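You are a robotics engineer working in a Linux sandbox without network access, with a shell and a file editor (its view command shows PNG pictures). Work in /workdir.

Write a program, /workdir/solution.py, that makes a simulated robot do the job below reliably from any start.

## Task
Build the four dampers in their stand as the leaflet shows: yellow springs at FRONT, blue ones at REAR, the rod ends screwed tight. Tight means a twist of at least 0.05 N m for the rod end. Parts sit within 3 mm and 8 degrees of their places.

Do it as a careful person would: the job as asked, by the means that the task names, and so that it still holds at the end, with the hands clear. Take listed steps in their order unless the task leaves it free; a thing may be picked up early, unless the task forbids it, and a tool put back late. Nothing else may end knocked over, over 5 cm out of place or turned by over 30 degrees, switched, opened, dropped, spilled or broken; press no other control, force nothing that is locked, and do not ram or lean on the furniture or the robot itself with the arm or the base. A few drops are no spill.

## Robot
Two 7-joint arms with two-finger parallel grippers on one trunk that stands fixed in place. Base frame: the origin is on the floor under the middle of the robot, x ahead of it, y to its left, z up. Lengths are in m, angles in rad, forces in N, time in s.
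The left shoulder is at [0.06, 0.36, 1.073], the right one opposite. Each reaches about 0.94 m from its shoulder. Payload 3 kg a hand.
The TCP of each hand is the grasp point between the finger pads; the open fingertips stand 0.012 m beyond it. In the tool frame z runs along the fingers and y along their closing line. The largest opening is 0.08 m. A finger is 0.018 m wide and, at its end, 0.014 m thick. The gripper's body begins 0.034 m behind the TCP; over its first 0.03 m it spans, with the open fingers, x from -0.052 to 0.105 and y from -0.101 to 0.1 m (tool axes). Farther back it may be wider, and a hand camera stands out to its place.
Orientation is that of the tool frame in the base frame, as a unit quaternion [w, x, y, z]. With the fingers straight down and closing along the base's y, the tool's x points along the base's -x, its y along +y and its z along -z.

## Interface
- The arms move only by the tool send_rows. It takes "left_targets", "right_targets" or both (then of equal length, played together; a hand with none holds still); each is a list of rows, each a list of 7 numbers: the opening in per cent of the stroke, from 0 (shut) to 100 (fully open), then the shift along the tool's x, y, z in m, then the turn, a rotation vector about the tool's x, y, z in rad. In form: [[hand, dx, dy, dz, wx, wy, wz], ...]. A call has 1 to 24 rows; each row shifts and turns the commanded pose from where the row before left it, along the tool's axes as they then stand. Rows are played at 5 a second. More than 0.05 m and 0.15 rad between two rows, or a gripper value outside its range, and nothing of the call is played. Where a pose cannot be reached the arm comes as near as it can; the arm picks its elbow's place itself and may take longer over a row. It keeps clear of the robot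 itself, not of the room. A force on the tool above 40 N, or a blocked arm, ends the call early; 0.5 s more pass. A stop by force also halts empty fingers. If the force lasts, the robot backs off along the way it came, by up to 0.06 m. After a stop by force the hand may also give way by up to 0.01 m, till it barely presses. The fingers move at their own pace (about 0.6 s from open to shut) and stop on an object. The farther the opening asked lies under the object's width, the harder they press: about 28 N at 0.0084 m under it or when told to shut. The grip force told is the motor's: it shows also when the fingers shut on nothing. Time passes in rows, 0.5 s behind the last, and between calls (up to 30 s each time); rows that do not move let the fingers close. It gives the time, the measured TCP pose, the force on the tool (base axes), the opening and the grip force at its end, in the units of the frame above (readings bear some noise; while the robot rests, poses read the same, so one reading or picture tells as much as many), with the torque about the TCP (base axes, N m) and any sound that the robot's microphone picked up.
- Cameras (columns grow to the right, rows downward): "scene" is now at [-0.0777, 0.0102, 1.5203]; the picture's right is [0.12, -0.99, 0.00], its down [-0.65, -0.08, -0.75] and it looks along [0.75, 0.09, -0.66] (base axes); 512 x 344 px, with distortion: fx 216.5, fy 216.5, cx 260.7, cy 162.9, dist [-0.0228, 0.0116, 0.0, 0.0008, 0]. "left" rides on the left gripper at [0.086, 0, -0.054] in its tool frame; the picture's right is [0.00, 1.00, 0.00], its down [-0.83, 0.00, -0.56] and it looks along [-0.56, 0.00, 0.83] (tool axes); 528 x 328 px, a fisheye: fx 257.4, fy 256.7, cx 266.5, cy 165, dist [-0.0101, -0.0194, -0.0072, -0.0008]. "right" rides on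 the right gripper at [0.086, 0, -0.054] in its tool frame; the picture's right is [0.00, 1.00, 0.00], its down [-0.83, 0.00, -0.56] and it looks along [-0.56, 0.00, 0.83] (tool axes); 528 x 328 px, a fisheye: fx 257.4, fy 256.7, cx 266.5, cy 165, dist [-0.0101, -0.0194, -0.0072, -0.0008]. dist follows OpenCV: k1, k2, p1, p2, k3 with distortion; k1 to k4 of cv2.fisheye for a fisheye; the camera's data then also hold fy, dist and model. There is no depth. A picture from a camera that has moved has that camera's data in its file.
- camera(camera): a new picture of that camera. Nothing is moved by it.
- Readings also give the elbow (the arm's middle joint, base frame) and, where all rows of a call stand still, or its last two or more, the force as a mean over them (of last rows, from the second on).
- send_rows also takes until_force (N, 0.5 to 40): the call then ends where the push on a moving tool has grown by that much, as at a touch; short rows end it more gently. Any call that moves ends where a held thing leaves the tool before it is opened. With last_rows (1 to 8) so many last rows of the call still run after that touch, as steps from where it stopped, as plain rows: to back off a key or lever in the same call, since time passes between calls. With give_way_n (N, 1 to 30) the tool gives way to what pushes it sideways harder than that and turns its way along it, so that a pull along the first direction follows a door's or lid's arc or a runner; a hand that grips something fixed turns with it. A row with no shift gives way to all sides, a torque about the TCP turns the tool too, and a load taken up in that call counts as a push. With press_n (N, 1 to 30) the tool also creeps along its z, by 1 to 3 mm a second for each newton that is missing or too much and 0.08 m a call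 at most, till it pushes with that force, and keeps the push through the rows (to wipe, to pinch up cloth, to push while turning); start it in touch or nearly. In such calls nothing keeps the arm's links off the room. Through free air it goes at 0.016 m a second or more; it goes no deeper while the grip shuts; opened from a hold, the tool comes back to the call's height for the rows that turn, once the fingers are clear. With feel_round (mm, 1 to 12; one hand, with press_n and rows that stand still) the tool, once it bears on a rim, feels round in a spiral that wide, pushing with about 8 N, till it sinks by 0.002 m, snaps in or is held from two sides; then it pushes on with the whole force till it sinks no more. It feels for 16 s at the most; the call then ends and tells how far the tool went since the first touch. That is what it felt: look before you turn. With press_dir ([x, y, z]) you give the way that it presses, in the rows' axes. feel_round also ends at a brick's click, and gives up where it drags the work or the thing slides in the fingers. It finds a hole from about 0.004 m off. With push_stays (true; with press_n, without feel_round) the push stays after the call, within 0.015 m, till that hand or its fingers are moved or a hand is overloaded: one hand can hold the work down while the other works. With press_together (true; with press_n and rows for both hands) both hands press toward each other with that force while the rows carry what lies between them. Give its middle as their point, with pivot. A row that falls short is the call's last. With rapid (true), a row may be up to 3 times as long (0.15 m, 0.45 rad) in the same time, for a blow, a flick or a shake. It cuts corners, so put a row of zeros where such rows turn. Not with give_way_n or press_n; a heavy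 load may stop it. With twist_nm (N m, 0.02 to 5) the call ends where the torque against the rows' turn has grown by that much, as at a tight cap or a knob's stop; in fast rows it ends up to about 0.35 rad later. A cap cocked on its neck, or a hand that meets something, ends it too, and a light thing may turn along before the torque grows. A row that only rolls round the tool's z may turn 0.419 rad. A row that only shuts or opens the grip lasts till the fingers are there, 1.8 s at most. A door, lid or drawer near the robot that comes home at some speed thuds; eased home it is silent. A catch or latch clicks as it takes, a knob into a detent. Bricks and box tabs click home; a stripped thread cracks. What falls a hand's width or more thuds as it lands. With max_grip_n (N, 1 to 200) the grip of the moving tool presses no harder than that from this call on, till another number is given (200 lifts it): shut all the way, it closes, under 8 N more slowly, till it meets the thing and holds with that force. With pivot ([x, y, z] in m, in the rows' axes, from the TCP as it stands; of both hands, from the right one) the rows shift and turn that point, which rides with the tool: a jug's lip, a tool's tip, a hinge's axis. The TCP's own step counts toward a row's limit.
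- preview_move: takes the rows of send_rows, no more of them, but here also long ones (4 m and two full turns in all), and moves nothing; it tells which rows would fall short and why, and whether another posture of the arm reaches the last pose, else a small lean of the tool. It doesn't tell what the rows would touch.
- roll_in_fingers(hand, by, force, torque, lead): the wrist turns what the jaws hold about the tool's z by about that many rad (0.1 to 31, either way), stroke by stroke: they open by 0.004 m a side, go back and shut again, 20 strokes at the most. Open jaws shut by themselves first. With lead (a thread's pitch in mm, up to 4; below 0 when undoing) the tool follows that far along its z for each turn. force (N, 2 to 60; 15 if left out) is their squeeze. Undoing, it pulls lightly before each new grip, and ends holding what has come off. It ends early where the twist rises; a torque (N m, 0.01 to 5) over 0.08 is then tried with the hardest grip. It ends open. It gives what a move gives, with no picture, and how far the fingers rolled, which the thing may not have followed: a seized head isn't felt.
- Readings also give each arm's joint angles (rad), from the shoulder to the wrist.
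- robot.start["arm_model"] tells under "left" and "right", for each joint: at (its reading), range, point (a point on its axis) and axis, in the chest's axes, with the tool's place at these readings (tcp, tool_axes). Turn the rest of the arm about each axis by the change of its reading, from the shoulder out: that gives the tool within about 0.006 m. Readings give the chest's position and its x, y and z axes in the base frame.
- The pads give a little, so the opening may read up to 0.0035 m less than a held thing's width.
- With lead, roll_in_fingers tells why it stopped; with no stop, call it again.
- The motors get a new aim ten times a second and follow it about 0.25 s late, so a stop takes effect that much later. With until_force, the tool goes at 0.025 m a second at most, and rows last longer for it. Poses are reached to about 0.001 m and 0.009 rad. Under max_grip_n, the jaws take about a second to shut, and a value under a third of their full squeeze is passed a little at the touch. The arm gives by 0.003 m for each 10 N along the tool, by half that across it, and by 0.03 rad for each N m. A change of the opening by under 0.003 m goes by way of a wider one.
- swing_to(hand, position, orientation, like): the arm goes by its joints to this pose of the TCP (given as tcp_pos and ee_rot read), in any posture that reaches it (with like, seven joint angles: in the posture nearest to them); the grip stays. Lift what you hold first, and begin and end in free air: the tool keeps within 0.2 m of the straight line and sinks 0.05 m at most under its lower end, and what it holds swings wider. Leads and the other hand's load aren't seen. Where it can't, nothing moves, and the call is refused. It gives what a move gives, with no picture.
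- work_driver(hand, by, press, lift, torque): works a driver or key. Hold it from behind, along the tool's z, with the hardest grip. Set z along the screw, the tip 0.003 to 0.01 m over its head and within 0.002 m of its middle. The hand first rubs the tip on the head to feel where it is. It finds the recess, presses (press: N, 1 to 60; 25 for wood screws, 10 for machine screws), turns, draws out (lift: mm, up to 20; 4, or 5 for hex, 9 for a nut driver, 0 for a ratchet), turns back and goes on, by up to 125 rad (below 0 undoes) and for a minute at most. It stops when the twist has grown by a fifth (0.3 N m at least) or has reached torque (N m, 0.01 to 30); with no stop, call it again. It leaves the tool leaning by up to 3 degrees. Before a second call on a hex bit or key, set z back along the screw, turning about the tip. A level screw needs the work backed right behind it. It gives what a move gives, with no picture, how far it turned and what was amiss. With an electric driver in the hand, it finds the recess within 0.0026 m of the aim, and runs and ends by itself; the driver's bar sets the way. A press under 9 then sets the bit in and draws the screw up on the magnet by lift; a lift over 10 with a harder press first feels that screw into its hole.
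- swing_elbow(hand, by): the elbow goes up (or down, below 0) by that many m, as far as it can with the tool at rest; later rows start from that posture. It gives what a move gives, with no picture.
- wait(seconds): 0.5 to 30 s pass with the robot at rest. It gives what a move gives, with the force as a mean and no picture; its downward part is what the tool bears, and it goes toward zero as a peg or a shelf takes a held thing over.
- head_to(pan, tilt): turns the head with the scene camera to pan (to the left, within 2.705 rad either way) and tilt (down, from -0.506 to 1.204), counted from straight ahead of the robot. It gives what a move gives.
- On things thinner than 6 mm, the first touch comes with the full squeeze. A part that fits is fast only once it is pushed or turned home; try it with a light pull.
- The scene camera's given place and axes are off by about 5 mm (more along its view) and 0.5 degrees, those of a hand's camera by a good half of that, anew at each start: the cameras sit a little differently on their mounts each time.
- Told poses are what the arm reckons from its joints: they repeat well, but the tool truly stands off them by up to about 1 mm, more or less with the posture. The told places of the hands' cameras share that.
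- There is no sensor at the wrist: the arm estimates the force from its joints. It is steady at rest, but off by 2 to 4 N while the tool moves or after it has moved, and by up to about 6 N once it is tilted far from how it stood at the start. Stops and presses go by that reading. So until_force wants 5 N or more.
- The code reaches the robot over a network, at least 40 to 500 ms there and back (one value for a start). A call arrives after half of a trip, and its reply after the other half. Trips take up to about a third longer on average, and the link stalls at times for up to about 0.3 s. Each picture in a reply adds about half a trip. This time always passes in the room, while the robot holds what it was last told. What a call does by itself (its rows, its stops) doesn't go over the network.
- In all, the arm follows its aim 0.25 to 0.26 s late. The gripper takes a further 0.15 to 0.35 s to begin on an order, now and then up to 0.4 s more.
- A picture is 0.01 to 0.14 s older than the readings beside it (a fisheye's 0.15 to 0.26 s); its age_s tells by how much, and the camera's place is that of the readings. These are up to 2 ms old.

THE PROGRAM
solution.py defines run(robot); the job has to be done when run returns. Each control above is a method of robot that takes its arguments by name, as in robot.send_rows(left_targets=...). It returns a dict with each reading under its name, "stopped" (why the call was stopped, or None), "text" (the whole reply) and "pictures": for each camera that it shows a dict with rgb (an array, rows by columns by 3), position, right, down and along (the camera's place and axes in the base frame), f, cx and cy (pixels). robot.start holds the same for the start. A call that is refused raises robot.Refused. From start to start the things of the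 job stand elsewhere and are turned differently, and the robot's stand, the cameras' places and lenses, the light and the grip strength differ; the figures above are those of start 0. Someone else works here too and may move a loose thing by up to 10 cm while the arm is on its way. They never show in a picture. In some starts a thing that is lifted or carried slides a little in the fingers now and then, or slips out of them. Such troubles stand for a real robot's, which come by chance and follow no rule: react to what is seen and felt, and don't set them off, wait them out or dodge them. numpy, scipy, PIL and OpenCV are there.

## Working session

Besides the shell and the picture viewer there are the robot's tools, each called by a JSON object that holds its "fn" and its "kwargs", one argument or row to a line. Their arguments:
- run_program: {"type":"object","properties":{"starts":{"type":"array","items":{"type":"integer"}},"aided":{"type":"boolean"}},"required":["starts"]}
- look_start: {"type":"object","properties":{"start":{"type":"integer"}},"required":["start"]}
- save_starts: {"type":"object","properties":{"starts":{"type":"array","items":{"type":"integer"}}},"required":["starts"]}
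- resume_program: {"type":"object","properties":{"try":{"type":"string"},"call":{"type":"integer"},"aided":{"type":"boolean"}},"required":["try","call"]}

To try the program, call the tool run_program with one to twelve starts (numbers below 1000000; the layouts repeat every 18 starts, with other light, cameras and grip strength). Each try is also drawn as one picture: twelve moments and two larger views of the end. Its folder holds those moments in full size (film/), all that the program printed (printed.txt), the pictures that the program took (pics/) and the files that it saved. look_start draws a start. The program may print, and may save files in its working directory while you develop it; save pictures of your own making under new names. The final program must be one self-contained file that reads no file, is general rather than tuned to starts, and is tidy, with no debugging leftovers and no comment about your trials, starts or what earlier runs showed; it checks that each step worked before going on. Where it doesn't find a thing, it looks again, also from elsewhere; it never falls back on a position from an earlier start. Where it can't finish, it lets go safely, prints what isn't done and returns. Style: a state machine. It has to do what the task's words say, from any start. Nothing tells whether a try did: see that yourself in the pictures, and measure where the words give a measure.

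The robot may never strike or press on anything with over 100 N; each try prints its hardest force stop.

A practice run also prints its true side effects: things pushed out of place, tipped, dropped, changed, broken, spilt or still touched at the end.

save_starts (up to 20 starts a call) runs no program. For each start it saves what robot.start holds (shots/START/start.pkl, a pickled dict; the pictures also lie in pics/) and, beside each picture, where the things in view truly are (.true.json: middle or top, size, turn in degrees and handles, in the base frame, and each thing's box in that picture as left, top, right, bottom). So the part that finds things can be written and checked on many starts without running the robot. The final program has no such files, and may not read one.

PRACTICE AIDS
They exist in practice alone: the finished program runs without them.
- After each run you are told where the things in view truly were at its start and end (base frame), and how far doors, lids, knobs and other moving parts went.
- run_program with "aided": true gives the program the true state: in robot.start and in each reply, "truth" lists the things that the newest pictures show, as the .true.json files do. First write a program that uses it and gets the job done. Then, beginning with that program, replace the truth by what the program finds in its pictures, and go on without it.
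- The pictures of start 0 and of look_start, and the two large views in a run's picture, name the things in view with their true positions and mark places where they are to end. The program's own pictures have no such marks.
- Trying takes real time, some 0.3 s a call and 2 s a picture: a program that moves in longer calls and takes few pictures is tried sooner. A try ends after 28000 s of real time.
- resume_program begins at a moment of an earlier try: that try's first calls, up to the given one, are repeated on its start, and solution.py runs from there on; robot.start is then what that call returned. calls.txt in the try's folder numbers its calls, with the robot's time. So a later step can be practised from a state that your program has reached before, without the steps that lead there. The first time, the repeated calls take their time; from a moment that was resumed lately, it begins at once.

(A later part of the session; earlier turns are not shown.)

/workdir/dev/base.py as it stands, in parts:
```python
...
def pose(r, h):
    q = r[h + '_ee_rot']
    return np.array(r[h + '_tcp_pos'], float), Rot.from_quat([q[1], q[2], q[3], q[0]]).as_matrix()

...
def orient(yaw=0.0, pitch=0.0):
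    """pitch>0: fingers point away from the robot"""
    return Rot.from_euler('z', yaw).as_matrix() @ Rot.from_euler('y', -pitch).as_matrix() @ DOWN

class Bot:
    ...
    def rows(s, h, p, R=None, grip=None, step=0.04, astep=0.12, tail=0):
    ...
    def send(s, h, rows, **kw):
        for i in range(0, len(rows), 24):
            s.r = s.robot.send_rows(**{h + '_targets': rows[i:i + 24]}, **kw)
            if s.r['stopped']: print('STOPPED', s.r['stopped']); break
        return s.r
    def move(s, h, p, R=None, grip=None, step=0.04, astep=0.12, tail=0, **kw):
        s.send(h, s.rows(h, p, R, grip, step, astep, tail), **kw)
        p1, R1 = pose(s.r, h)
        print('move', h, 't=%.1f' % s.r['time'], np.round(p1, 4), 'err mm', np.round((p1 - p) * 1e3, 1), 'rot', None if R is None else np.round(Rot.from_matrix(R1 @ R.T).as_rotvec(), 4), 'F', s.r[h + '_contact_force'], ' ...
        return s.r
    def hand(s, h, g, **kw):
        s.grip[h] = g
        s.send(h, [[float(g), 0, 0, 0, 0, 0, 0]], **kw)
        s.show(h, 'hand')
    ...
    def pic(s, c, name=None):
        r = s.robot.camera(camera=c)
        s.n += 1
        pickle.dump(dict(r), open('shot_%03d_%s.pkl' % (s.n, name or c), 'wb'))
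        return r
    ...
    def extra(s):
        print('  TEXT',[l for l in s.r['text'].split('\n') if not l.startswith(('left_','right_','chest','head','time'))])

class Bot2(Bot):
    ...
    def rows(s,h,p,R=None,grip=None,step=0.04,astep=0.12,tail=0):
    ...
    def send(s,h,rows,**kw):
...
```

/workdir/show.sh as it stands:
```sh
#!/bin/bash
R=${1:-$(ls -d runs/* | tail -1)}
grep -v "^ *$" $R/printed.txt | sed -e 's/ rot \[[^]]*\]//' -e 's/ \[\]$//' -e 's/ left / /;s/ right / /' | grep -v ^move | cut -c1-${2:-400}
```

View /workdir/tmp/a.png

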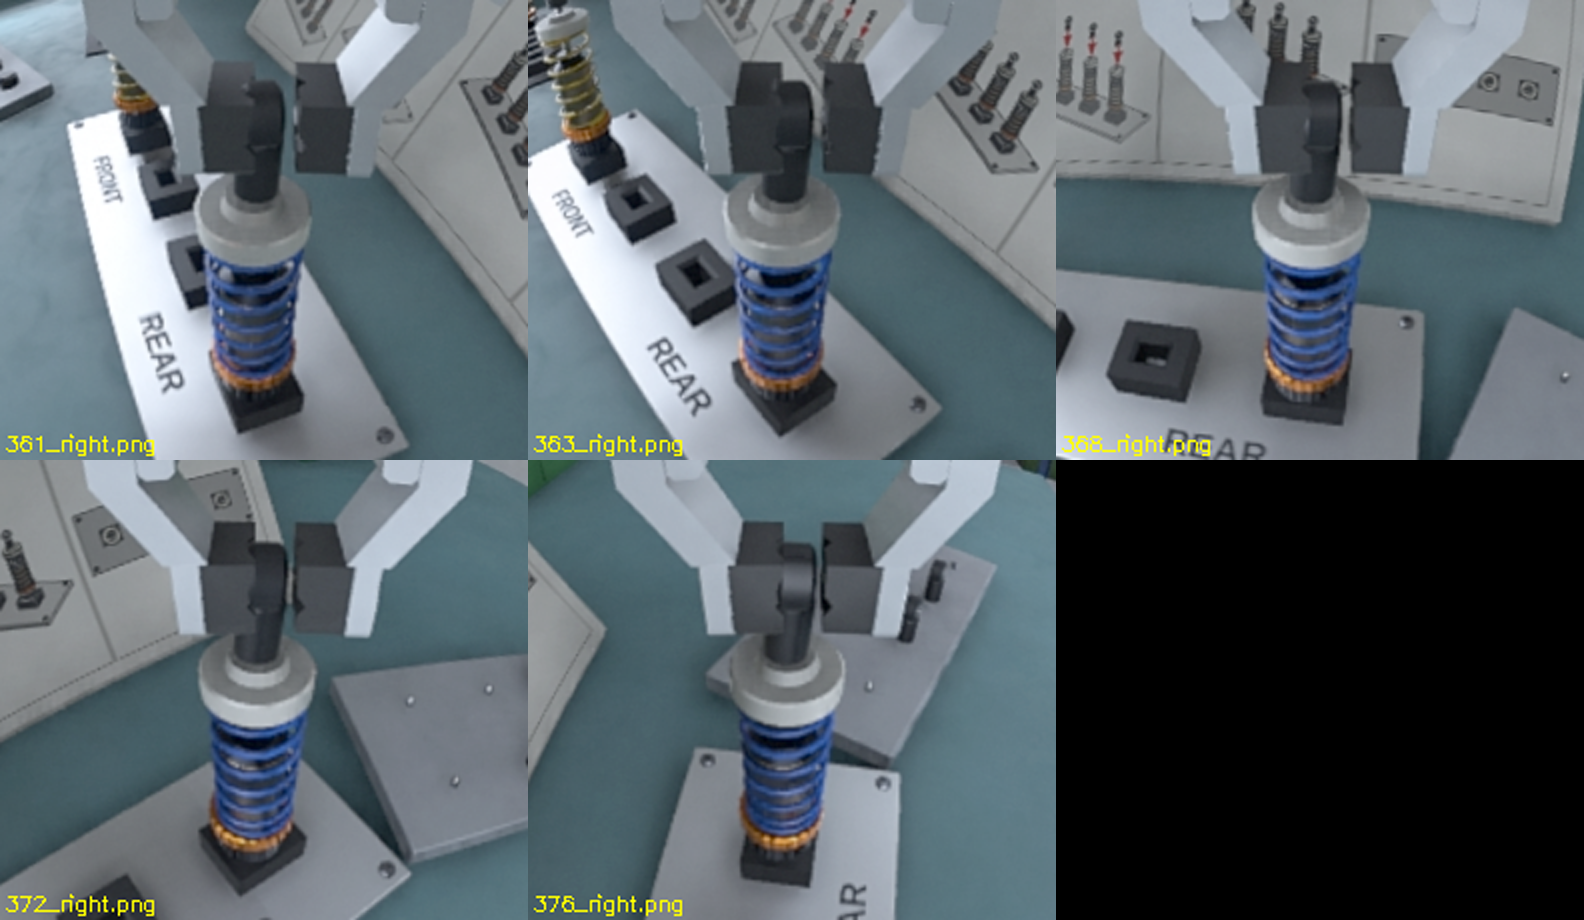

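```bash
cd /workdir && cat > dev/e8.py <<'EOF'
def run(robot):
    b = Bot2(robot)
    h='right'
    S=np.array([0.7657,-0.0493]); z=0.8625; yaw0=1.19
    def st():
        T={t['name'][-3:]:t for t in b.r['truth'] if np.linalg.norm(np.array(t['centre'][:2])-S)<0.045}
        return T['ody'],T['end']
    def tr(tag):
        o,e=st(); print(tag,np.round((np.array(b.r['right_tcp_pos'])-[*S,z])*1e3,1),'w',b.r['right_gripper_width'],b.r['right_grasp_force'],'F',b.r['right_contact_force'],'Tz',b.r['right_torque'][2],'body',o['centre'],o['yaw'],o['tilt'],'end',e['centre'],e['yaw'],e['tilt'],b.r.get('sound',''))
    tr('start')
    G=12.5
    for i in range(8):
        b.move(h,[*S,z],orient(yaw0,0)); b.hand(h,G); tr('shut')
        for j in range(12):
            b.send(h,[[G,0,0,0,0,0,np.pi/12]])
            if j==11 or b.r['right_gripper_width']>0.0108 or st()[0]['yaw']<-97: tr('  part %d %d'%(i,j))
            if b.r['right_gripper_width']>0.0125 or st()[0]['tilt']>3: break
        if b.r['right_gripper_width']>0.0125:
            b.pic(h); b.hand(h,24); tr('open'); b.pic(h); break
        b.hand(h,24)
        if st()[0]['tilt']>2: tr('TILT'); break
        b.send(h,[[24.,0,0,0,0,0,-np.pi/8]]*8)
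    print(' '*3000)
EOF
cat dev/base.py dev/e8.py > solution.py
```

```text
(no output)
```

{"fn": "resume_program", "kwargs": {
  "try": "013_start0",
  "call": 310,
  "aided": true
}}

```text
start 0: the program ran to its end; ended at 563 s after 59 calls; force stops 0; side effects: none; picture: runs/015_start0/film.png
truly, at the start (base frame, m): damper body middle [0.791, 0.429, 0.793], turned -97.0 degrees; damper spring middle [0.643, 0.36, 0.778], turned -71.0 degrees; spring cup middle [0.78, -0.146, 0.758], turned -112.0 degrees; damper body middle [0.786, 0.385, 0.793], turned -97.0 degrees; damper spring middle [0.672, 0.277, 0.778], turned -71.0 degrees; spring cup middle [0.764, -0.187, 0.758], turned -112.0 degrees; damper body middle [0.781, 0.341, 0.793], turned -97.0 degrees; damper spring middle [0.686, 0.236, 0.778], turned -71.0 degrees; spring cup middle [0.747, -0.227, 0.758], turned -112.0 degrees; damper body middle [0.776, 0.298, 0.793], turned -97.0 degrees; damper spring middle [0.658, 0.319, 0.778], turned -71.0 degrees; spring cup middle [0.73, -0.268, 0.758], turned -112.0 degrees; rod end middle [0.74, -0.129, 0.765], turned -112.0 degrees; rod end middle [0.723, -0.17, 0.765], turned -112.0 degrees; rod end middle [0.706, -0.211, 0.765], turned -112.0 degrees; rod end middle [0.689, -0.251, 0.765], turned -112.0 degrees
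truly, at the end (base frame, m): damper body middle [0.791, 0.429, 0.793], turned -97.0 degrees; damper spring middle [0.643, 0.36, 0.778], turned -71.0 degrees; spring cup middle [0.765, -0.05, 0.832], turned -89.0 degrees; damper body middle [0.786, 0.385, 0.793], turned -97.0 degrees; damper spring middle [0.765, 0.12, 0.804], turned -90.0 degrees; spring cup middle [0.765, 0.119, 0.832], turned -59.0 degrees; damper body middle [0.765, 0.119, 0.797], turned -90.0 degrees; damper spring middle [0.764, -0.05, 0.804], turned -112.0 degrees; spring cup middle [0.746, -0.227, 0.758], turned -112.0 degrees; damper body middle [0.765, -0.049, 0.797], turned -95.0 degrees; damper spring middle [0.658, 0.319, 0.778], turned -71.0 degrees; spring cup middle [0.73, -0.268, 0.758], turned -112.0 degrees; rod end middle [0.765, -0.049, 0.852], turned -159.0 degrees; rod end middle [0.722, -0.17, 0.765], turned -112.0 degrees; rod end middle [0.705, -0.211, 0.765], turned -112.0 degrees; rod end middle [0.765, 0.119, 0.856], turned -146.0 degrees
```

```bash
cd /workdir && ./show.sh "" 300 | grep -v ^hand
```

```text
start [ 0.2 -0.6 -4.1] w 0.0195 0.1 F [1.6, 0.2, -0.4] Tz -0.14 body [0.765, -0.049, 0.797] -95.0 0 end [0.765, -0.049, 0.853] 79.0 0 
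shut [-0.2  0.5  0. ] w 0.0105 0.0 F [2.1, 0.5, -1.0] Tz -0.13 body [0.765, -0.049, 0.797] -95.0 0 end [0.765, -0.049, 0.853] 79.0 0 
  part 0 11 [-0.4  0.   0.7] w 0.0099 0.6 F [0.9, 0.8, -2.0] Tz -0.06 body [0.765, -0.049, 0.798] -95.0 1 end [0.765, -0.048, 0.852] -98.0 1 
shut [-0.3 -0.3  0.7] w 0.0096 0.9 F [1.1, 1.0, -1.4] Tz -0.12 body [0.765, -0.049, 0.798] -95.0 0 end [0.765, -0.049, 0.852] -99.0 0 
  part 1 11 [-0.4 -0.1  0.5] w 0.0099 0.9 F [0.6, 0.3, -0.1] Tz 0.0 body [0.765, -0.049, 0.798] -96.0 0 end [0.765, -0.049, 0.852] 81.0 0 
shut [-0.5 -0.3  0.4] w 0.0096 0.7 F [0.1, 0.7, -1.3] Tz -0.03 body [0.765, -0.049, 0.798] -95.0 0 end [0.765, -0.049, 0.852] 81.0 0 
  part 2 11 [0.  0.  0.6] w 0.0099 1.2 F [0.7, -0.3, 0.4] Tz 0.1 body [0.765, -0.049, 0.798] -96.0 0 end [0.766, -0.049, 0.852] -96.0 0 
shut [-0.5  0.2  0.2] w 0.0102 0.3 F [0.2, 1.0, -0.3] Tz 0.12 body [0.765, -0.049, 0.797] -96.0 0 end [0.765, -0.049, 0.852] -96.0 0 
  part 3 1 [-0.4 -0.2  0.3] w 0.0111 2.3 F [0.1, 1.2, -0.9] Tz 0.23 body [0.765, -0.049, 0.798] -97.0 0 end [0.765, -0.049, 0.852] -119.0 0 
  part 3 2 [-0.2 -0.2  0.3] w 0.0114 4.0 F [0.7, -0.9, -0.5] Tz 0.04 body [0.765, -0.049, 0.798] -97.0 0 end [0.765, -0.049, 0.852] -131.0 0 
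  part 3 3 [-0.5  0.3  0.4] w 0.0117 5.0 F [1.6, 0.2, -1.0] Tz 0.2 body [0.765, -0.049, 0.798] -97.0 0 end [0.765, -0.049, 0.852] -142.0 0 
  part 3 4 [-0.2 -0.3  0.4] w 0.0123 6.0 F [1.4, 0.7, -0.3] Tz -0.05 body [0.765, -0.049, 0.798] -98.0 0 end [0.765, -0.049, 0.852] -153.0 0 
  part 3 5 [-0.1 -0.1  0.3] w 0.0129 8.2 F [1.0, -0.5, 0.2] Tz 0.21 body [0.765, -0.049, 0.798] -98.0 0 end [0.765, -0.049, 0.852] -161.0 0 
open [ 0.  -0.2  0.4] w 0.0189 0.1 F [1.8, -0.3, 0.2] Tz 0.2 body [0.765, -0.049, 0.797] -95.0 0 end [0.765, -0.049, 0.852] -159.0 0 
```

```bash
cd /workdir && tail -22 runs/015_start0/calls.txt | tr '\n' ';' && cat > dev/e9.py <<'EOF'
def run(robot):
    b = Bot2(robot)
    h='right'
    S=np.array([0.7657,-0.0493]); z=0.8625; yaw0=1.19
    def st():
        T={t['name'][-3:]:t for t in b.r['truth'] if np.linalg.norm(np.array(t['centre'][:2])-S)<0.045}
        return T['ody'],T['end']
    def tr(tag):
        o,e=st(); print(tag,np.round((np.array(b.r['right_tcp_pos'])-[*S,z])*1e3,1),'w',b.r['right_gripper_width'],b.r['right_grasp_force'],'F',b.r['right_contact_force'],'body',o['centre'],o['yaw'],o['tilt'],'end',e['centre'],e['yaw'],e['tilt'],[l for l in b.r['text'].split('\n') if 'sound' in l or 'crack' in l])
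    def tq():
        T=[robot.wait(seconds=0.5)['right_torque'][2] for k in range(14)]
        return np.mean(T),np.std(T)
    tr('start')
    G=12.5
    for Fs in (2,3.5,5,7,9,11,13,15):
        b.hand(h,G)
        for j in range(20):
            b.send(h,[[G,0,0,0,0,0,0.15]])
            if Fs>10: tr('   step')
            if b.r['right_grasp_force']>Fs or st()[0]['tilt']>3: break
        tr('turned %d'%j); a=tq()
        b.hand(h,24); c=tq(); tr('open'); print('TORQUE',np.round([a[0]-c[0],a[1],c[1]],3))
        if st()[0]['tilt']>2: tr('TILT'); break
        y=np.radians(st()[1]['yaw']); y=(y-yaw0+2.6)%np.pi+yaw0-2.6
        b.move(h,[*S,z],orient(y,0))
    print(' '*3000)
EOF
cat dev/base.py dev/e9.py > solution.py
```

```text
348 540.7 s send_rows;349 541.9 s send_rows;350 542.9 s send_rows;351 543.8 s send_rows;352 545.0 s send_rows;353 546.0 s send_rows;354 547.0 s send_rows;355 548.0 s send_rows;356 549.0 s send_rows;357 550.4 s send_rows;358 552.9 s send_rows;359 553.9 s send_rows;360 555.2 s send_rows;361 556.2 s send_rows;362 557.2 s send_rows;363 558.2 s send_rows;364 559.1 s send_rows;365 560.1 s send_rows;366 561.1 s send_rows;367 561.4 s camera;368 562.7 s send_rows;369 563.0 s camera;
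```

{"fn": "resume_program", "kwargs": {
  "try": "015_start0",
  "call": 359,
  "aided": true
}}

```text
start 0: the program crashed; ended at 837 s after 226 calls; force stops 0; side effects: none; picture: runs/016_start0/film.png
truly, at the start (base frame, m): damper body middle [0.791, 0.429, 0.793], turned -97.0 degrees; damper spring middle [0.643, 0.36, 0.778], turned -71.0 degrees; spring cup middle [0.78, -0.146, 0.758], turned -112.0 degrees; damper body middle [0.786, 0.385, 0.793], turned -97.0 degrees; damper spring middle [0.672, 0.277, 0.778], turned -71.0 degrees; spring cup middle [0.764, -0.187, 0.758], turned -112.0 degrees; damper body middle [0.781, 0.341, 0.793], turned -97.0 degrees; damper spring middle [0.686, 0.236, 0.778], turned -71.0 degrees; spring cup middle [0.747, -0.227, 0.758], turned -112.0 degrees; damper body middle [0.776, 0.298, 0.793], turned -97.0 degrees; damper spring middle [0.658, 0.319, 0.778], turned -71.0 degrees; spring cup middle [0.73, -0.268, 0.758], turned -112.0 degrees; rod end middle [0.74, -0.129, 0.765], turned -112.0 degrees; rod end middle [0.723, -0.17, 0.765], turned -112.0 degrees; rod end middle [0.706, -0.211, 0.765], turned -112.0 degrees; rod end middle [0.689, -0.251, 0.765], turned -112.0 degrees
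truly, at the end (base frame, m): damper body middle [0.791, 0.429, 0.793], turned -97.0 degrees; damper spring middle [0.643, 0.36, 0.778], turned -71.0 degrees; spring cup middle [0.77, -0.126, 0.765], turned 33.0 degrees; damper body middle [0.786, 0.385, 0.793], turned -97.0 degrees; damper spring middle [0.765, 0.12, 0.804], turned -90.0 degrees; spring cup middle [0.765, 0.119, 0.832], turned -59.0 degrees; damper body middle [0.765, 0.119, 0.797], turned -90.0 degrees; damper spring middle [0.767, -0.098, 0.767], turned 151.0 degrees; spring cup middle [0.746, -0.227, 0.758], turned -112.0 degrees; damper body middle [0.767, -0.092, 0.768], turned 44.0 degrees; damper spring middle [0.658, 0.319, 0.778], turned -71.0 degrees; spring cup middle [0.73, -0.268, 0.758], turned -112.0 degrees; rod end middle [0.772, -0.145, 0.762], turned -178.0 degrees; rod end middle [0.722, -0.17, 0.765], turned -112.0 degrees; rod end middle [0.705, -0.211, 0.765], turned -112.0 degrees; rod end middle [0.765, 0.119, 0.856], turned -146.0 degrees
[0.765, -0.049, 0.798] -98.0 1 end [0.765, -0.048, 0.852] -169.0 1 []
   step [0.2 0.2 0.5] w 0.0132 8.7 F [1.4, -0.7, -0.2] body [0.765, -0.049, 0.798] -98.0 1 end [0.765, -0.048, 0.852] -169.0 1 []
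   step [0.2 0.3 0.3] w 0.0135 10.5 F [-0.2, -0.1, -1.5] body [0.765, -0.049, 0.798] -98.0 1 end [0.765, -0.048, 0.852] -170.0 1 []
   step [0.4 0.2 0.3] w 0.0135 10.9 F [0.0, 0.2, -1.5] body [0.765, -0.049, 0.798] -98.0 1 end [0.765, -0.048, 0.852] -170.0 1 []
   step [0.4 0.1 0.3] w 0.0132 11.0 F [-0.3, 0.2, -0.3] body [0.765, -0.048, 0.798] -97.0 1 end [0.765, -0.047, 0.852] -170.0 1 []
   step [0.5 0.  0.2] w 0.0126 8.8 F [0.7, 0.0, -0.6] body [0.765, -0.048, 0.798] -96.0 1 end [0.765, -0.047, 0.852] -169.0 1 []
   step [0.6 0.2 0.2] w 0.0123 7.2 F [0.9, -0.4, -0.5] body [0.765, -0.048, 0.798] -97.0 2 end [0.766, -0.046, 0.852] -170.0 2 []
   step [0.2 0.5 0.2] w 0.0126 8.3 F [-0.1, 1.4, -0.6] body [0.765, -0.048, 0.798] -98.0 2 end [0.766, -0.046, 0.852] -171.0 2 []
   step [0.  0.3 0.1] w 0.0132 9.7 F [0.6, 1.1, -1.3] body [0.765, -0.048, 0.798] -98.0 2 end [0.766, -0.046, 0.852] -172.0 2 []
   step [0.  0.2 0.1] w 0.0135 10.7 F [1.2, 0.5, -0.5] body [0.765, -0.048, 0.798] -98.0 2 end [0.766, -0.046, 0.852] -172.0 2 []
   step [-0.1  0.3  0.2] w 0.0135 11.2 F [1.7, -0.4, -1.0] body [0.766, -0.048, 0.798] -97.0 2 end [0.766, -0.046, 0.852] -172.0 2 []
turned 14 [-0.1  0.3  0.2] w 0.0135 11.2 F [1.7, -0.4, -1.0] body [0.766, -0.048, 0.798] -97.0 2 end [0.766, -0.046, 0.852] -172.0 2 []
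hand right t=818.4 [0.7657, -0.049, 0.8627] F [2.3, -0.2, -0.9] T [0.07, 0.12, -0.1] w 0.0195 0.1
Traceback (most recent call last):
  File "solution.py", line 130, in run
    b.hand(h,24); c=tq(); tr('open'); print('TORQUE',np.round([a[0]-c[0],a[1],c[1]],3))
                          ~~^^^^^^^^
  File "solution.py", line 117, in tr
    o,e=st(); print(tag,np.round((np.array(b.r['right_tcp_pos'])-[*S,z])*1e3,1),'w',b.r['right_gripper_width'],b.r['right_grasp_force'],'F',b.r['right_contact_force'],'body',o['centre'],o['yaw'],o['tilt'],'end',e['centre'],e['yaw'],e['tilt'],[l for l in b.r['text'].split('\n') if 'sound' in l or 'crack' in l])
        ~~^^
  File "solution.py", line 115, in st
    return T['ody'],T['end']
                    ~^^^^^^^
KeyError: 'end'
```

```bash
cd /workdir && ./show.sh "" 300 | grep -v ^hand
```

```text
start [-0.4  0.  -0.2] w 0.0189 0.1 F [-0.2, 0.9, 0.1] body [0.765, -0.049, 0.797] -95.0 0 end [0.765, -0.049, 0.852] -95.0 0
turned 1 [-0.4 -0.1  0. ] w 0.0108 2.2 F [0.3, 1.3, -0.6] body [0.765, -0.049, 0.798] -97.0 0 end [0.765, -0.049, 0.852] -108.0 0
open [-0.2 -0.3  0. ] w 0.0189 0.0 F [1.3, 1.5, -0.5] body [0.765, -0.049, 0.797] -95.0 0 end [0.765, -0.049, 0.852] -107.0 0
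TORQUE [0.079 0.026 0.033]
turned 5 [-0.1 -0.1  0.3] w 0.0111 4.0 F [1.7, 0.0, -1.5] body [0.765, -0.049, 0.798] -97.0 0 end [0.765, -0.049, 0.852] -135.0 0
open [-0.1 -0.3  0.3] w 0.0189 0.0 F [1.3, 0.4, -1.9] body [0.765, -0.049, 0.797] -95.0 0 end [0.765, -0.049, 0.852] -134.0 0
TORQUE [0.146 0.084 0.051]
turned 5 [0.2 0.4 0.7] w 0.012 5.9 F [0.4, 0.8, -1.0] body [0.765, -0.049, 0.798] -98.0 1 end [0.765, -0.048, 0.852] -153.0 1
open [0.2 0.1 0.7] w 0.0192 0.0 F [0.5, 1.5, -1.8] body [0.765, -0.049, 0.797] -95.0 0 end [0.765, -0.049, 0.852] -152.0 0
TORQUE [0.179 0.031 0.032]
turned 5 [ 0.3 -0.4  0.6] w 0.0129 7.6 F [1.7, 0.3, -0.6] body [0.765, -0.049, 0.798] -98.0 0 end [0.765, -0.049, 0.852] -161.0 0
open [ 0.3 -0.6  0.6] w 0.0189 0.1 F [1.6, 0.0, -1.0] body [0.765, -0.049, 0.797] -95.0 0 end [0.765, -0.049, 0.852] -160.0 0
TORQUE [-0.049  0.058  0.071]
turned 5 [ 0.5 -0.1  0.7] w 0.0132 9.2 F [0.0, 1.1, -1.1] body [0.765, -0.049, 0.798] -98.0 1 end [0.765, -0.048, 0.852] -166.0 1
open [ 0.5 -0.1  0.7] w 0.0192 0.0 F [0.4, 1.5, -0.9] body [0.765, -0.049, 0.797] -95.0 0 end [0.765, -0.049, 0.852] -165.0 0
TORQUE [-0.004  0.033  0.041]
   step [0.  0.2 0.3] w 0.0102 0.1 F [0.3, 0.3, -2.0] body [0.765, -0.049, 0.798] -95.0 0 end [0.765, -0.049, 0.852] -165.0 0
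   step [0.2 0.3 0.6] w 0.0102 0.9 F [0.5, 0.1, -2.0] body [0.765, -0.049, 0.798] -96.0 0 end [0.765, -0.048, 0.852] -165.0 0
   step [0.3 0.1 0.6] w 0.0111 3.6 F [1.7, 0.8, -2.0] body [0.765, -0.049, 0.798] -97.0 0 end [0.765, -0.049, 0.852] -167.0 0
   step [ 0.4 -0.1  0.6] w 0.012 5.1 F [0.1, 0.4, -1.6] body [0.765, -0.049, 0.798] -98.0 0 end [0.765, -0.049, 0.852] -168.0 0
   step [0.5 0.5 0.5] w 0.0126 7.2 F [0.1, -0.8, -1.7] body [0.765, -0.049, 0.798] -98.0 1 end [0.765, -0.048, 0.852] -169.0 1
   step [0.2 0.2 0.5] w 0.0132 8.7 F [1.4, -0.7, -0.2] body [0.765, -0.049, 0.798] -98.0 1 end [0.765, -0.048, 0.852] -169.0 1
   step [0.2 0.3 0.3] w 0.0135 10.5 F [-0.2, -0.1, -1.5] body [0.765, -0.049, 0.798] -98.0 1 end [0.765, -0.048, 0.852] -170.0 1
   step [0.4 0.2 0.3] w 0.0135 10.9 F [0.0, 0.2, -1.5] body [0.765, -0.049, 0.798] -98.0 1 end [0.765, -0.048, 0.852] -170.0 1
   step [0.4 0.1 0.3] w 0.0132 11.0 F [-0.3, 0.2, -0.3] body [0.765, -0.048, 0.798] -97.0 1 end [0.765, -0.047, 0.852] -170.0 1
   step [0.5 0.  0.2] w 0.0126 8.8 F [0.7, 0.0, -0.6] body [0.765, -0.048, 0.798] -96.0 1 end [0.765, -0.047, 0.852] -169.0 1
   step [0.6 0.2 0.2] w 0.0123 7.2 F [0.9, -0.4, -0.5] body [0.765, -0.048, 0.798] -97.0 2 end [0.766, -0.046, 0.852] -170.0 2
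   step [0.2 0.5 0.2] w 0.0126 8.3 F [-0.1, 1.4, -0.6] body [0.765, -0.048, 0.798] -98.0 2 end [0.766, -0.046, 0.852] -171.0 2
   step [0.  0.3 0.1] w 0.0132 9.7 F [0.6, 1.1, -1.3] body [0.765, -0.048, 0.798] -98.0 2 end [0.766, -0.046, 0.852] -172.0 2
   step [0.  0.2 0.1] w 0.0135 10.7 F [1.2, 0.5, -0.5] body [0.765, -0.048, 0.798] -98.0 2 end [0.766, -0.046, 0.852] -172.0 2
   step [-0.1  0.3  0.2] w 0.0135 11.2 F [1.7, -0.4, -1.0] body [0.766, -0.048, 0.798] -97.0 2 end [0.766, -0.046, 0.852] -172.0 2
turned 14 [-0.1  0.3  0.2] w 0.0135 11.2 F [1.7, -0.4, -1.0] body [0.766, -0.048, 0.798] -97.0 2 end [0.766, -0.046, 0.852] -172.0 2
Traceback (most recent call last):
  File "solution.py", line 130, in run
    b.hand(h,24); c=tq(); tr('open'); print('TORQUE',np.round([a[0]-c[0],a[1],c[1]],3))
                          ~~^^^^^^^^
  File "solution.py", line 117, in tr
    o,e=st(); print(tag,np.round((np.array(b.r['right_tcp_pos'])-[*S,z])*1e3,1),'w',b.r['right_gripper_width'],b.r['right_grasp_force'],'F',b.r['right_contact_force'],'body',o['centre'],o['yaw'],o['tilt'],'end',e['centre'],e['yaw'],e['tilt'],[l for l in b.r['text'].split('\n') if 'sound' in l or 'cr
        ~~^^
  File "solution.py", line 115, in st
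    return T['ody'],T['end']
                    ~^^^^^^^
KeyError: 'end'
```

```bash
cd /workdir && cat > dev/e9.py <<'EOF'
def run(robot):
    b = Bot2(robot)
    h='right'
    S=np.array([0.7657,-0.0493]); z=0.8625; yaw0=1.19
    def st():
        T={t['name'][-3:]:t for t in b.r['truth'] if np.linalg.norm(np.array(t['centre'][:2])-S)<0.045}
        return T['ody'],T['end']
    def tr(tag):
        o,e=st(); print(tag,np.round((np.array(b.r['right_tcp_pos'])-[*S,z])*1e3,1),'w',b.r['right_gripper_width'],b.r['right_grasp_force'],'F',b.r['right_contact_force'],'body',o['centre'],o['yaw'],o['tilt'],'end',e['centre'],e['yaw'],e['tilt'],[l for l in b.r['text'].split('\n') if 'sound' in l or 'crack' in l])
    def tq(n=100):
        T=[]
        for k in range(n):
            b.r=robot.send_rows(right_targets=[[float(b.grip[h]),0,0,0,0,0,0]]*2); T.append(b.r['right_torque'][2])
        print(np.round(T[:30],2).tolist()); print('MEAN',np.mean(T),np.std(T),np.std(np.diff(T)))
    tr('start')
    G=12.5
    b.hand(h,G); tq()
    for j in range(20):
        b.send(h,[[G,0,0,0,0,0,0.15]])
        if b.r['right_grasp_force']>7: break
    tr('turned'); tq(); tr('after')
    for j in range(5):
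        b.send(h,[[G,0,0,0,0,0,-0.15]]); tr('back')
    tq()
    b.hand(h,24); tr('open')
    print(' '*3000)
EOF
cat dev/base.py dev/e9.py > solution.py
```

```text
(no output)
```

{"fn": "resume_program", "kwargs": {
  "try": "015_start0",
  "call": 359,
  "aided": true
}}

```text
start 0: the program ran to its end; ended at 932 s after 317 calls; force stops 0; side effects: none; picture: runs/017_start0/film.png
truly, at the start (base frame, m): damper body middle [0.791, 0.429, 0.793], turned -97.0 degrees; damper spring middle [0.643, 0.36, 0.778], turned -71.0 degrees; spring cup middle [0.78, -0.146, 0.758], turned -112.0 degrees; damper body middle [0.786, 0.385, 0.793], turned -97.0 degrees; damper spring middle [0.672, 0.277, 0.778], turned -71.0 degrees; spring cup middle [0.764, -0.187, 0.758], turned -112.0 degrees; damper body middle [0.781, 0.341, 0.793], turned -97.0 degrees; damper spring middle [0.686, 0.236, 0.778], turned -71.0 degrees; spring cup middle [0.747, -0.227, 0.758], turned -112.0 degrees; damper body middle [0.776, 0.298, 0.793], turned -97.0 degrees; damper spring middle [0.658, 0.319, 0.778], turned -71.0 degrees; spring cup middle [0.73, -0.268, 0.758], turned -112.0 degrees; rod end middle [0.74, -0.129, 0.765], turned -112.0 degrees; rod end middle [0.723, -0.17, 0.765], turned -112.0 degrees; rod end middle [0.706, -0.211, 0.765], turned -112.0 degrees; rod end middle [0.689, -0.251, 0.765], turned -112.0 degrees
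truly, at the end (base frame, m): damper body middle [0.791, 0.429, 0.793], turned -97.0 degrees; damper spring middle [0.643, 0.36, 0.778], turned -71.0 degrees; spring cup middle [0.766, -0.049, 0.832], turned -89.0 degrees; damper body middle [0.786, 0.385, 0.793], turned -97.0 degrees; damper spring middle [0.765, 0.12, 0.804], turned -90.0 degrees; spring cup middle [0.765, 0.119, 0.832], turned -59.0 degrees; damper body middle [0.765, 0.119, 0.797], turned -90.0 degrees; damper spring middle [0.765, -0.05, 0.804], turned -111.0 degrees; spring cup middle [0.746, -0.227, 0.758], turned -112.0 degrees; damper body middle [0.765, -0.049, 0.797], turned -95.0 degrees; damper spring middle [0.658, 0.319, 0.778], turned -71.0 degrees; spring cup middle [0.73, -0.268, 0.758], turned -112.0 degrees; rod end middle [0.765, -0.049, 0.852], turned -157.0 degrees; rod end middle [0.722, -0.17, 0.765], turned -112.0 degrees; rod end middle [0.705, -0.211, 0.765], turned -112.0 degrees; rod end middle [0.765, 0.119, 0.856], turned -146.0 degrees
```

```bash
cd /workdir && ./show.sh "" 300 | grep -v ^hand
```

```text
start [-0.4  0.  -0.2] w 0.0189 0.1 F [-0.2, 0.9, 0.1] body [0.765, -0.049, 0.797] -95.0 0 end [0.765, -0.049, 0.852] -95.0 0
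[0.09, 0.11, 0.1, 0.07, 0.05, 0.1, 0.09, 0.12, 0.11, 0.12, 0.11, 0.12, 0.08, 0.11, 0.1, 0.07, 0.07, 0.04, 0.0, 0.04, 0.04, 0.06, 0.03, 0.06, 0.04, -0.02, -0.01, 0.01, 0.03, 0.07]
MEAN -0.014999999999999998 0.09683491106000977 0.036929933906865754
turned [-0.3 -0.8  0.1] w 0.0126 7.4 F [0.3, -0.1, -1.8] body [0.765, -0.049, 0.798] -98.0 0 end [0.765, -0.05, 0.852] -158.0 0
[-0.03, -0.05, -0.08, -0.05, 0.0, -0.06, -0.03, -0.03, -0.02, -0.05, -0.03, -0.06, -0.07, -0.05, -0.05, -0.06, -0.03, -0.08, -0.04, -0.02, -0.03, -0.05, -0.04, -0.04, -0.01, -0.02, 0.03, 0.06, 0.09, 0.1]
MEAN 0.0014000000000000006 0.05991694251211422 0.03248538870850869
after [-0.4 -0.5 -0.1] w 0.0126 6.7 F [0.8, 0.8, -2.2] body [0.765, -0.049, 0.798] -96.0 0 end [0.765, -0.049, 0.852] -159.0 0
back [-0.4 -0.1  0.1] w 0.0126 6.8 F [0.0, -0.2, -1.4] body [0.765, -0.049, 0.798] -89.0 0 end [0.765, -0.049, 0.852] -152.0 0
back [-0.4  0.3  0. ] w 0.0108 2.0 F [0.8, -0.1, -1.2] body [0.765, -0.049, 0.798] -95.0 0 end [0.766, -0.049, 0.852] -158.0 0
STOPPED stopped in row 1 (right hand): the held thing the tool; the commanded pose is now the measured one
back [-0.4  0.3  0. ] w 0.0099 0.0 F [1.7, 0.8, -0.6] body [0.765, -0.049, 0.798] -95.0 0 end [0.765, -0.049, 0.852] -158.0 0
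back [-0.7  0.6 -0.6] w 0.0099 0.0 F [0.8, 0.2, -1.5] body [0.765, -0.049, 0.798] -95.0 0 end [0.765, -0.049, 0.852] -158.0 0
back [-0.6  0.2 -0.6] w 0.0099 0.0 F [0.8, -0.3, -0.3] body [0.765, -0.049, 0.798] -95.0 0 end [0.765, -0.049, 0.852] -158.0 0
[0.04, 0.09, 0.03, -0.05, -0.1, -0.08, -0.06, -0.1, -0.18, -0.14, -0.09, -0.06, -0.04, -0.09, -0.05, -0.09, 0.06, 0.04, -0.04, -0.05, 0.09, 0.13, 0.07, 0.08, 0.05, 0.05, 0.06, 0.05, -0.01, 0.0]
MEAN 0.0554 0.08698758532112501 0.05062591598227113
open [-0.7  0.3 -0.6] w 0.0189 0.2 F [1.9, 0.3, -1.1] body [0.765, -0.049, 0.797] -95.0 0 end [0.765, -0.049, 0.852] -157.0 0
```

```bash
cd /workdir && cat > dev/e9.py <<'EOF'
def run(robot):
    b = Bot2(robot)
    h='right'
    S=np.array([0.7657,-0.0493]); z=0.8625; yaw0=1.19
    def st():
        T={t['name'][-3:]:t for t in b.r['truth'] if np.linalg.norm(np.array(t['centre'][:2])-S)<0.045}
        return T['ody'],T['end']
    def tr(tag):
        o,e=st(); print(tag,np.round((np.array(b.r['right_tcp_pos'])-[*S,z])*1e3,1),'w',b.r['right_gripper_width'],b.r['right_grasp_force'],'F',b.r['right_contact_force'],'body',o['centre'],o['yaw'],o['tilt'],'end',e['centre'],e['yaw'],e['tilt'],[l for l in b.r['text'].split('\n') if 'sound' in l or 'crack' in l])
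    def go(y):
        for k in range(3):
            b.send(h,b.rows(h,[*S,z],orient(y,0)))
            if not b.r['stopped']: break
    tr('start')
    G=12.5
    b.hand(h,G); y=yaw0
    for j in range(20):
        y-=0.15; go(y)
        if b.r['right_grasp_force']>6: break
    tr('turned')
    D=[]
    for k in range(120):
        go(y-0.7); go(y-0.55); a=b.r['right_torque'][2]; fa=b.r['right_grasp_force']
        go(y); D.append((a,fa,b.r['right_torque'][2],b.r['right_grasp_force']))
        if k%20==0: tr('cyc')
        if st()[0]['tilt']>3: break
    D=np.array(D); print('RES',len(D),D.mean(0),D.std(0),(D[:,2]-D[:,0]).std())
    go(y-0.65)
    b.hand(h,24); tr('open')
    print(' '*3000)
EOF
cat dev/base.py dev/e9.py > solution.py
```

```text
(no output)
```

{"fn": "resume_program", "kwargs": {
  "try": "015_start0",
  "call": 359,
  "aided": true
}}

```text
start 0: the program ran to its end; ended at 1285 s after 474 calls; force stops 0; side effects: none; picture: runs/018_start0/film.png
truly, at the start (base frame, m): damper body middle [0.791, 0.429, 0.793], turned -97.0 degrees; damper spring middle [0.643, 0.36, 0.778], turned -71.0 degrees; spring cup middle [0.78, -0.146, 0.758], turned -112.0 degrees; damper body middle [0.786, 0.385, 0.793], turned -97.0 degrees; damper spring middle [0.672, 0.277, 0.778], turned -71.0 degrees; spring cup middle [0.764, -0.187, 0.758], turned -112.0 degrees; damper body middle [0.781, 0.341, 0.793], turned -97.0 degrees; damper spring middle [0.686, 0.236, 0.778], turned -71.0 degrees; spring cup middle [0.747, -0.227, 0.758], turned -112.0 degrees; damper body middle [0.776, 0.298, 0.793], turned -97.0 degrees; damper spring middle [0.658, 0.319, 0.778], turned -71.0 degrees; spring cup middle [0.73, -0.268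, 0.758], turned -112.0 degrees; rod end middle [0.74, -0.129, 0.765], turned -112.0 degrees; rod end middle [0.723, -0.17, 0.765], turned -112.0 degrees; rod end middle [0.706, -0.211, 0.765], turned -112.0 degrees; rod end middle [0.689, -0.251, 0.765], turned -112.0 degrees
truly, at the end (base frame, m): damper body middle [0.791, 0.429, 0.793], turned -97.0 degrees; damper spring middle [0.643, 0.36, 0.778], turned -71.0 degrees; spring cup middle [0.765, -0.05, 0.832], turned -102.0 degrees; damper body middle [0.786, 0.385, 0.793], turned -97.0 degrees; damper spring middle [0.765, 0.12, 0.804], turned -90.0 degrees; spring cup middle [0.765, 0.119, 0.832], turned -59.0 degrees; damper body middle [0.765, 0.119, 0.797], turned -90.0 degrees; damper spring middle [0.765, -0.049, 0.804], turned -122.0 degrees; spring cup middle [0.746, -0.227, 0.758], turned -112.0 degrees; damper body middle [0.765, -0.049, 0.797], turned -95.0 degrees; damper spring middle [0.658, 0.319, 0.778], turned -71.0 degrees; spring cup middle [0.73, -0.268, 0.758], turned -112.0 degrees; rod end middle [0.765, -0.049, 0.852], turned 160.0 degrees; rod end middle [0.722, -0.17, 0.765], turned -112.0 degrees; rod end middle [0.705, -0.211, 0.765], turned -112.0 degrees; rod end middle [0.765, 0.119, 0.856], turned -146.0 degrees
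```

```bash
cd /workdir && ./show.sh "" 300 | grep -v ^hand | uniq -c
```

```text
      1 start [-0.4  0.  -0.2] w 0.0189 0.1 F [-0.2, 0.9, 0.1] body [0.765, -0.049, 0.797] -95.0 0 end [0.765, -0.049, 0.852] -95.0 0
      1 turned [-0.1  0.2  0.4] w 0.0123 6.6 F [0.2, 1.2, -1.0] body [0.765, -0.049, 0.798] -98.0 0 end [0.765, -0.049, 0.852] -153.0 0
      1 cyc [-0.2  0.4  0.1] w 0.0126 7.1 F [0.3, 0.4, -0.2] body [0.765, -0.049, 0.798] -85.0 0 end [0.765, -0.049, 0.852] -150.0 0
      3 STOPPED stopped in row 5 (right hand): the held thing the tool; the commanded pose is now the measured one
      1 cyc [ 0.3 -0.2 -0.3] w 0.0099 0.1 F [0.9, 0.2, -1.2] body [0.765, -0.049, 0.798] -95.0 0 end [0.765, -0.049, 0.852] -176.0 0
      8 STOPPED stopped in row 5 (right hand): the held thing the tool; the commanded pose is now the measured one
      1 STOPPED stopped in row 4 (right hand): the held thing the tool; the commanded pose is now the measured one
      2 STOPPED stopped in row 5 (right hand): the held thing the tool; the commanded pose is now the measured one
      9 STOPPED stopped in row 4 (right hand): the held thing the tool; the commanded pose is now the measured one
      1 cyc [-0.1  0.2  0.1] w 0.0099 0.1 F [1.2, -0.4, -1.1] body [0.765, -0.049, 0.798] -95.0 0 end [0.765, -0.049, 0.852] 165.0 0
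     20 STOPPED stopped in row 4 (right hand): the held thing the tool; the commanded pose is now the measured one
      1 cyc [-0.3  0.2 -0.4] w 0.0099 0.1 F [1.5, 2.0, -0.4] body [0.765, -0.049, 0.798] -95.0 0 end [0.765, -0.049, 0.852] 162.0 0
     20 STOPPED stopped in row 4 (right hand): the held thing the tool; the commanded pose is now the measured one
      1 cyc [ 0.   0.  -0.5] w 0.0099 0.0 F [0.9, 0.1, -1.0] body [0.765, -0.049, 0.798] -95.0 0 end [0.765, -0.049, 0.852] 161.0 0
     20 STOPPED stopped in row 4 (right hand): the held thing the tool; the commanded pose is now the measured one
      1 cyc [ 0.1 -0.3  0.2] w 0.0099 0.0 F [1.2, 0.9, -1.4] body [0.765, -0.049, 0.797] -95.0 0 end [0.765, -0.049, 0.852] 161.0 0
     12 STOPPED stopped in row 4 (right hand): the held thing the tool; the commanded pose is now the measured one
      1 STOPPED stopped in row 3 (right hand): the held thing the tool; the commanded pose is now the measured one
      6 STOPPED stopped in row 4 (right hand): the held thing the tool; the commanded pose is now the measured one
      1 RES 120 [7.16666667e-03 4.23916667e+00 1.91666667e-03 6.62500000e-01] [0.08964916 2.98480306 0.10262631 1.74054888] 0.14116162427043216
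      1 open [ 0.1 -0.3 -0.4] w 0.0192 0.0 F [0.7, -0.6, -1.3] body [0.765, -0.049, 0.797] -95.0 0 end [0.765, -0.049, 0.852] 160.0 0
```

```bash
cd /workdir && sed -i 's/go(y-0.7); go(y-0.55)/go(y+0.65); go(y+0.5)/; s/go(y-0.65)/go(y+0.65)/' dev/e9.py && cat dev/base.py dev/e9.py > solution.py
```

```text
(no output)
```

{"fn": "resume_program", "kwargs": {
  "try": "015_start0",
  "call": 359,
  "aided": true
}}

```text
start 0: the program ran to its end; ended at 1306 s after 493 calls; force stops 0; side effects: none; picture: runs/019_start0/film.png
truly, at the start (base frame, m): damper body middle [0.791, 0.429, 0.793], turned -97.0 degrees; damper spring middle [0.643, 0.36, 0.778], turned -71.0 degrees; spring cup middle [0.78, -0.146, 0.758], turned -112.0 degrees; damper body middle [0.786, 0.385, 0.793], turned -97.0 degrees; damper spring middle [0.672, 0.277, 0.778], turned -71.0 degrees; spring cup middle [0.764, -0.187, 0.758], turned -112.0 degrees; damper body middle [0.781, 0.341, 0.793], turned -97.0 degrees; damper spring middle [0.686, 0.236, 0.778], turned -71.0 degrees; spring cup middle [0.747, -0.227, 0.758], turned -112.0 degrees; damper body middle [0.776, 0.298, 0.793], turned -97.0 degrees; damper spring middle [0.658, 0.319, 0.778], turned -71.0 degrees; spring cup middle [0.73, -0.268, 0.758], turned -112.0 degrees; rod end middle [0.74, -0.129, 0.765], turned -112.0 degrees; rod end middle [0.723, -0.17, 0.765], turned -112.0 degrees; rod end middle [0.706, -0.211, 0.765], turned -112.0 degrees; rod end middle [0.689, -0.251, 0.765], turned -112.0 degrees
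truly, at the end (base frame, m): damper body middle [0.791, 0.429, 0.793], turned -97.0 degrees; damper spring middle [0.643, 0.36, 0.778], turned -71.0 degrees; spring cup middle [0.764, -0.049, 0.832], turned -93.0 degrees; damper body middle [0.786, 0.385, 0.793], turned -97.0 degrees; damper spring middle [0.765, 0.12, 0.804], turned -90.0 degrees; spring cup middle [0.765, 0.119, 0.832], turned -59.0 degrees; damper body middle [0.765, 0.119, 0.797], turned -90.0 degrees; damper spring middle [0.764, -0.049, 0.804], turned -114.0 degrees; spring cup middle [0.746, -0.227, 0.758], turned -112.0 degrees; damper body middle [0.765, -0.049, 0.797], turned -95.0 degrees; damper spring middle [0.658, 0.319, 0.778], turned -71.0 degrees; spring cup middle [0.73, -0.268, 0.758], turned -112.0 degrees; rod end middle [0.765, -0.049, 0.852], turned -165.0 degrees; rod end middle [0.722, -0.17, 0.765], turned -112.0 degrees; rod end middle [0.705, -0.211, 0.765], turned -112.0 degrees; rod end middle [0.765, 0.119, 0.856], turned -146.0 degrees
```

```bash
cd /workdir && ./show.sh "" 300 | grep -v ^hand | grep -v STOPPED
cat > dev/e10.py <<'EOF'
def run(robot):
    b = Bot2(robot)
    h='right'
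    S=np.array([0.7657,-0.0493]); z=0.8625; yaw0=1.19
    def st():
        T={t['name'][-3:]:t for t in b.r['truth'] if np.linalg.norm(np.array(t['centre'][:2])-S)<0.045}
        return T['ody'],T['end']
    def tr(tag):
        o,e=st(); print(tag,np.round((np.array(b.r['right_tcp_pos'])-[*S,z])*1e3,1),'w',b.r['right_gripper_width'],b.r['right_grasp_force'],'F',b.r['right_contact_force'],'body',o['centre'],o['yaw'],o['tilt'],'end',e['centre'],e['yaw'],e['tilt'],[l for l in b.r['text'].split('\n') if 'sound' in l or 'crack' in l])
    tr('start')
    for T in (0.02,0.03,0.04,0.05,0.06,0.07,0.08,0.1,0.13):
        y=np.radians(st()[1]['yaw']); y=(y-yaw0+2.6)%np.pi+yaw0-2.6
        b.move(h,[*S,z],orient(y,0))
        b.r=robot.roll_in_fingers(hand=h,by=3,force=12,torque=T,lead=0.7); b.cmd[h]=pose(b.r,h)
        tr('T %.2f'%T); b.extra()
        if st()[0]['tilt']>3: break
    print(' '*3000)
EOF
cat dev/base.py dev/e10.py > solution.py
```

```text
start [-0.4  0.  -0.2] w 0.0189 0.1 F [-0.2, 0.9, 0.1] body [0.765, -0.049, 0.797] -95.0 0 end [0.765, -0.049, 0.852] -95.0 0
turned [-0.1  0.2  0.4] w 0.0123 6.6 F [0.2, 1.2, -1.0] body [0.765, -0.049, 0.798] -98.0 0 end [0.765, -0.049, 0.852] -153.0 0
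cyc [0.  0.4 0.2] w 0.0123 6.1 F [0.7, -0.5, -1.5] body [0.765, -0.049, 0.798] -98.0 0 end [0.765, -0.049, 0.852] -155.0 0
cyc [-0.2  0.5 -0.1] w 0.0114 4.7 F [0.3, 0.1, -0.8] body [0.765, -0.049, 0.798] -97.0 0 end [0.765, -0.049, 0.852] -162.0 0
cyc [ 0.2 -0.4  0.3] w 0.0111 3.4 F [0.0, 0.9, -0.8] body [0.765, -0.049, 0.798] -97.0 0 end [0.765, -0.049, 0.852] -165.0 0
cyc [0.2 0.  0.3] w 0.0111 3.4 F [1.1, 0.6, -0.9] body [0.765, -0.049, 0.798] -97.0 0 end [0.765, -0.049, 0.852] -166.0 0
cyc [0.  0.3 0.4] w 0.0111 2.2 F [0.1, 0.5, -0.6] body [0.765, -0.049, 0.798] -97.0 0 end [0.765, -0.049, 0.852] -167.0 0
cyc [ 0.   0.1 -0.1] w 0.0108 3.2 F [0.8, 0.5, 0.5] body [0.765, -0.049, 0.798] -97.0 0 end [0.765, -0.049, 0.852] -167.0 0
RES 120 [-0.01191667  0.05666667  0.02483333  3.40083333] [0.10244751 0.06155395 0.11015128 0.86163564] 0.14187531204077286
open [0.1 0.7 0.4] w 0.0189 0.0 F [1.8, -0.5, -0.9] body [0.765, -0.049, 0.797] -95.0 0 end [0.765, -0.049, 0.852] -165.0 0
```

{"fn": "resume_program", "kwargs": {
  "try": "015_start0",
  "call": 359,
  "aided": true
}}

```text
start 0: the program ran to its end; ended at 680 s after 18 calls; force stops 0; side effects: none; picture: runs/020_start0/film.png
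truly, at the start (base frame, m): damper body middle [0.791, 0.429, 0.793], turned -97.0 degrees; damper spring middle [0.643, 0.36, 0.778], turned -71.0 degrees; spring cup middle [0.78, -0.146, 0.758], turned -112.0 degrees; damper body middle [0.786, 0.385, 0.793], turned -97.0 degrees; damper spring middle [0.672, 0.277, 0.778], turned -71.0 degrees; spring cup middle [0.764, -0.187, 0.758], turned -112.0 degrees; damper body middle [0.781, 0.341, 0.793], turned -97.0 degrees; damper spring middle [0.686, 0.236, 0.778], turned -71.0 degrees; spring cup middle [0.747, -0.227, 0.758], turned -112.0 degrees; damper body middle [0.776, 0.298, 0.793], turned -97.0 degrees; damper spring middle [0.658, 0.319, 0.778], turned -71.0 degrees; spring cup middle [0.73, -0.268, 0.758], turned -112.0 degrees; rod end middle [0.74, -0.129, 0.765], turned -112.0 degrees; rod end middle [0.723, -0.17, 0.765], turned -112.0 degrees; rod end middle [0.706, -0.211, 0.765], turned -112.0 degrees; rod end middle [0.689, -0.251, 0.765], turned -112.0 degrees
truly, at the end (base frame, m): damper body middle [0.791, 0.429, 0.793], turned -97.0 degrees; damper spring middle [0.643, 0.36, 0.778], turned -71.0 degrees; spring cup middle [0.764, -0.049, 0.832], turned -90.0 degrees; damper body middle [0.786, 0.385, 0.793], turned -97.0 degrees; damper spring middle [0.765, 0.12, 0.804], turned -90.0 degrees; spring cup middle [0.765, 0.119, 0.832], turned -59.0 degrees; damper body middle [0.765, 0.119, 0.797], turned -90.0 degrees; damper spring middle [0.764, -0.049, 0.804], turned -112.0 degrees; spring cup middle [0.746, -0.227, 0.758], turned -112.0 degrees; damper body middle [0.765, -0.049, 0.797], turned -95.0 degrees; damper spring middle [0.658, 0.319, 0.778], turned -71.0 degrees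; spring cup middle [0.73, -0.268, 0.758], turned -112.0 degrees; rod end middle [0.765, -0.049, 0.852], turned 169.0 degrees; rod end middle [0.722, -0.17, 0.765], turned -112.0 degrees; rod end middle [0.705, -0.211, 0.765], turned -112.0 degrees; rod end middle [0.765, 0.119, 0.856], turned -146.0 degrees
```

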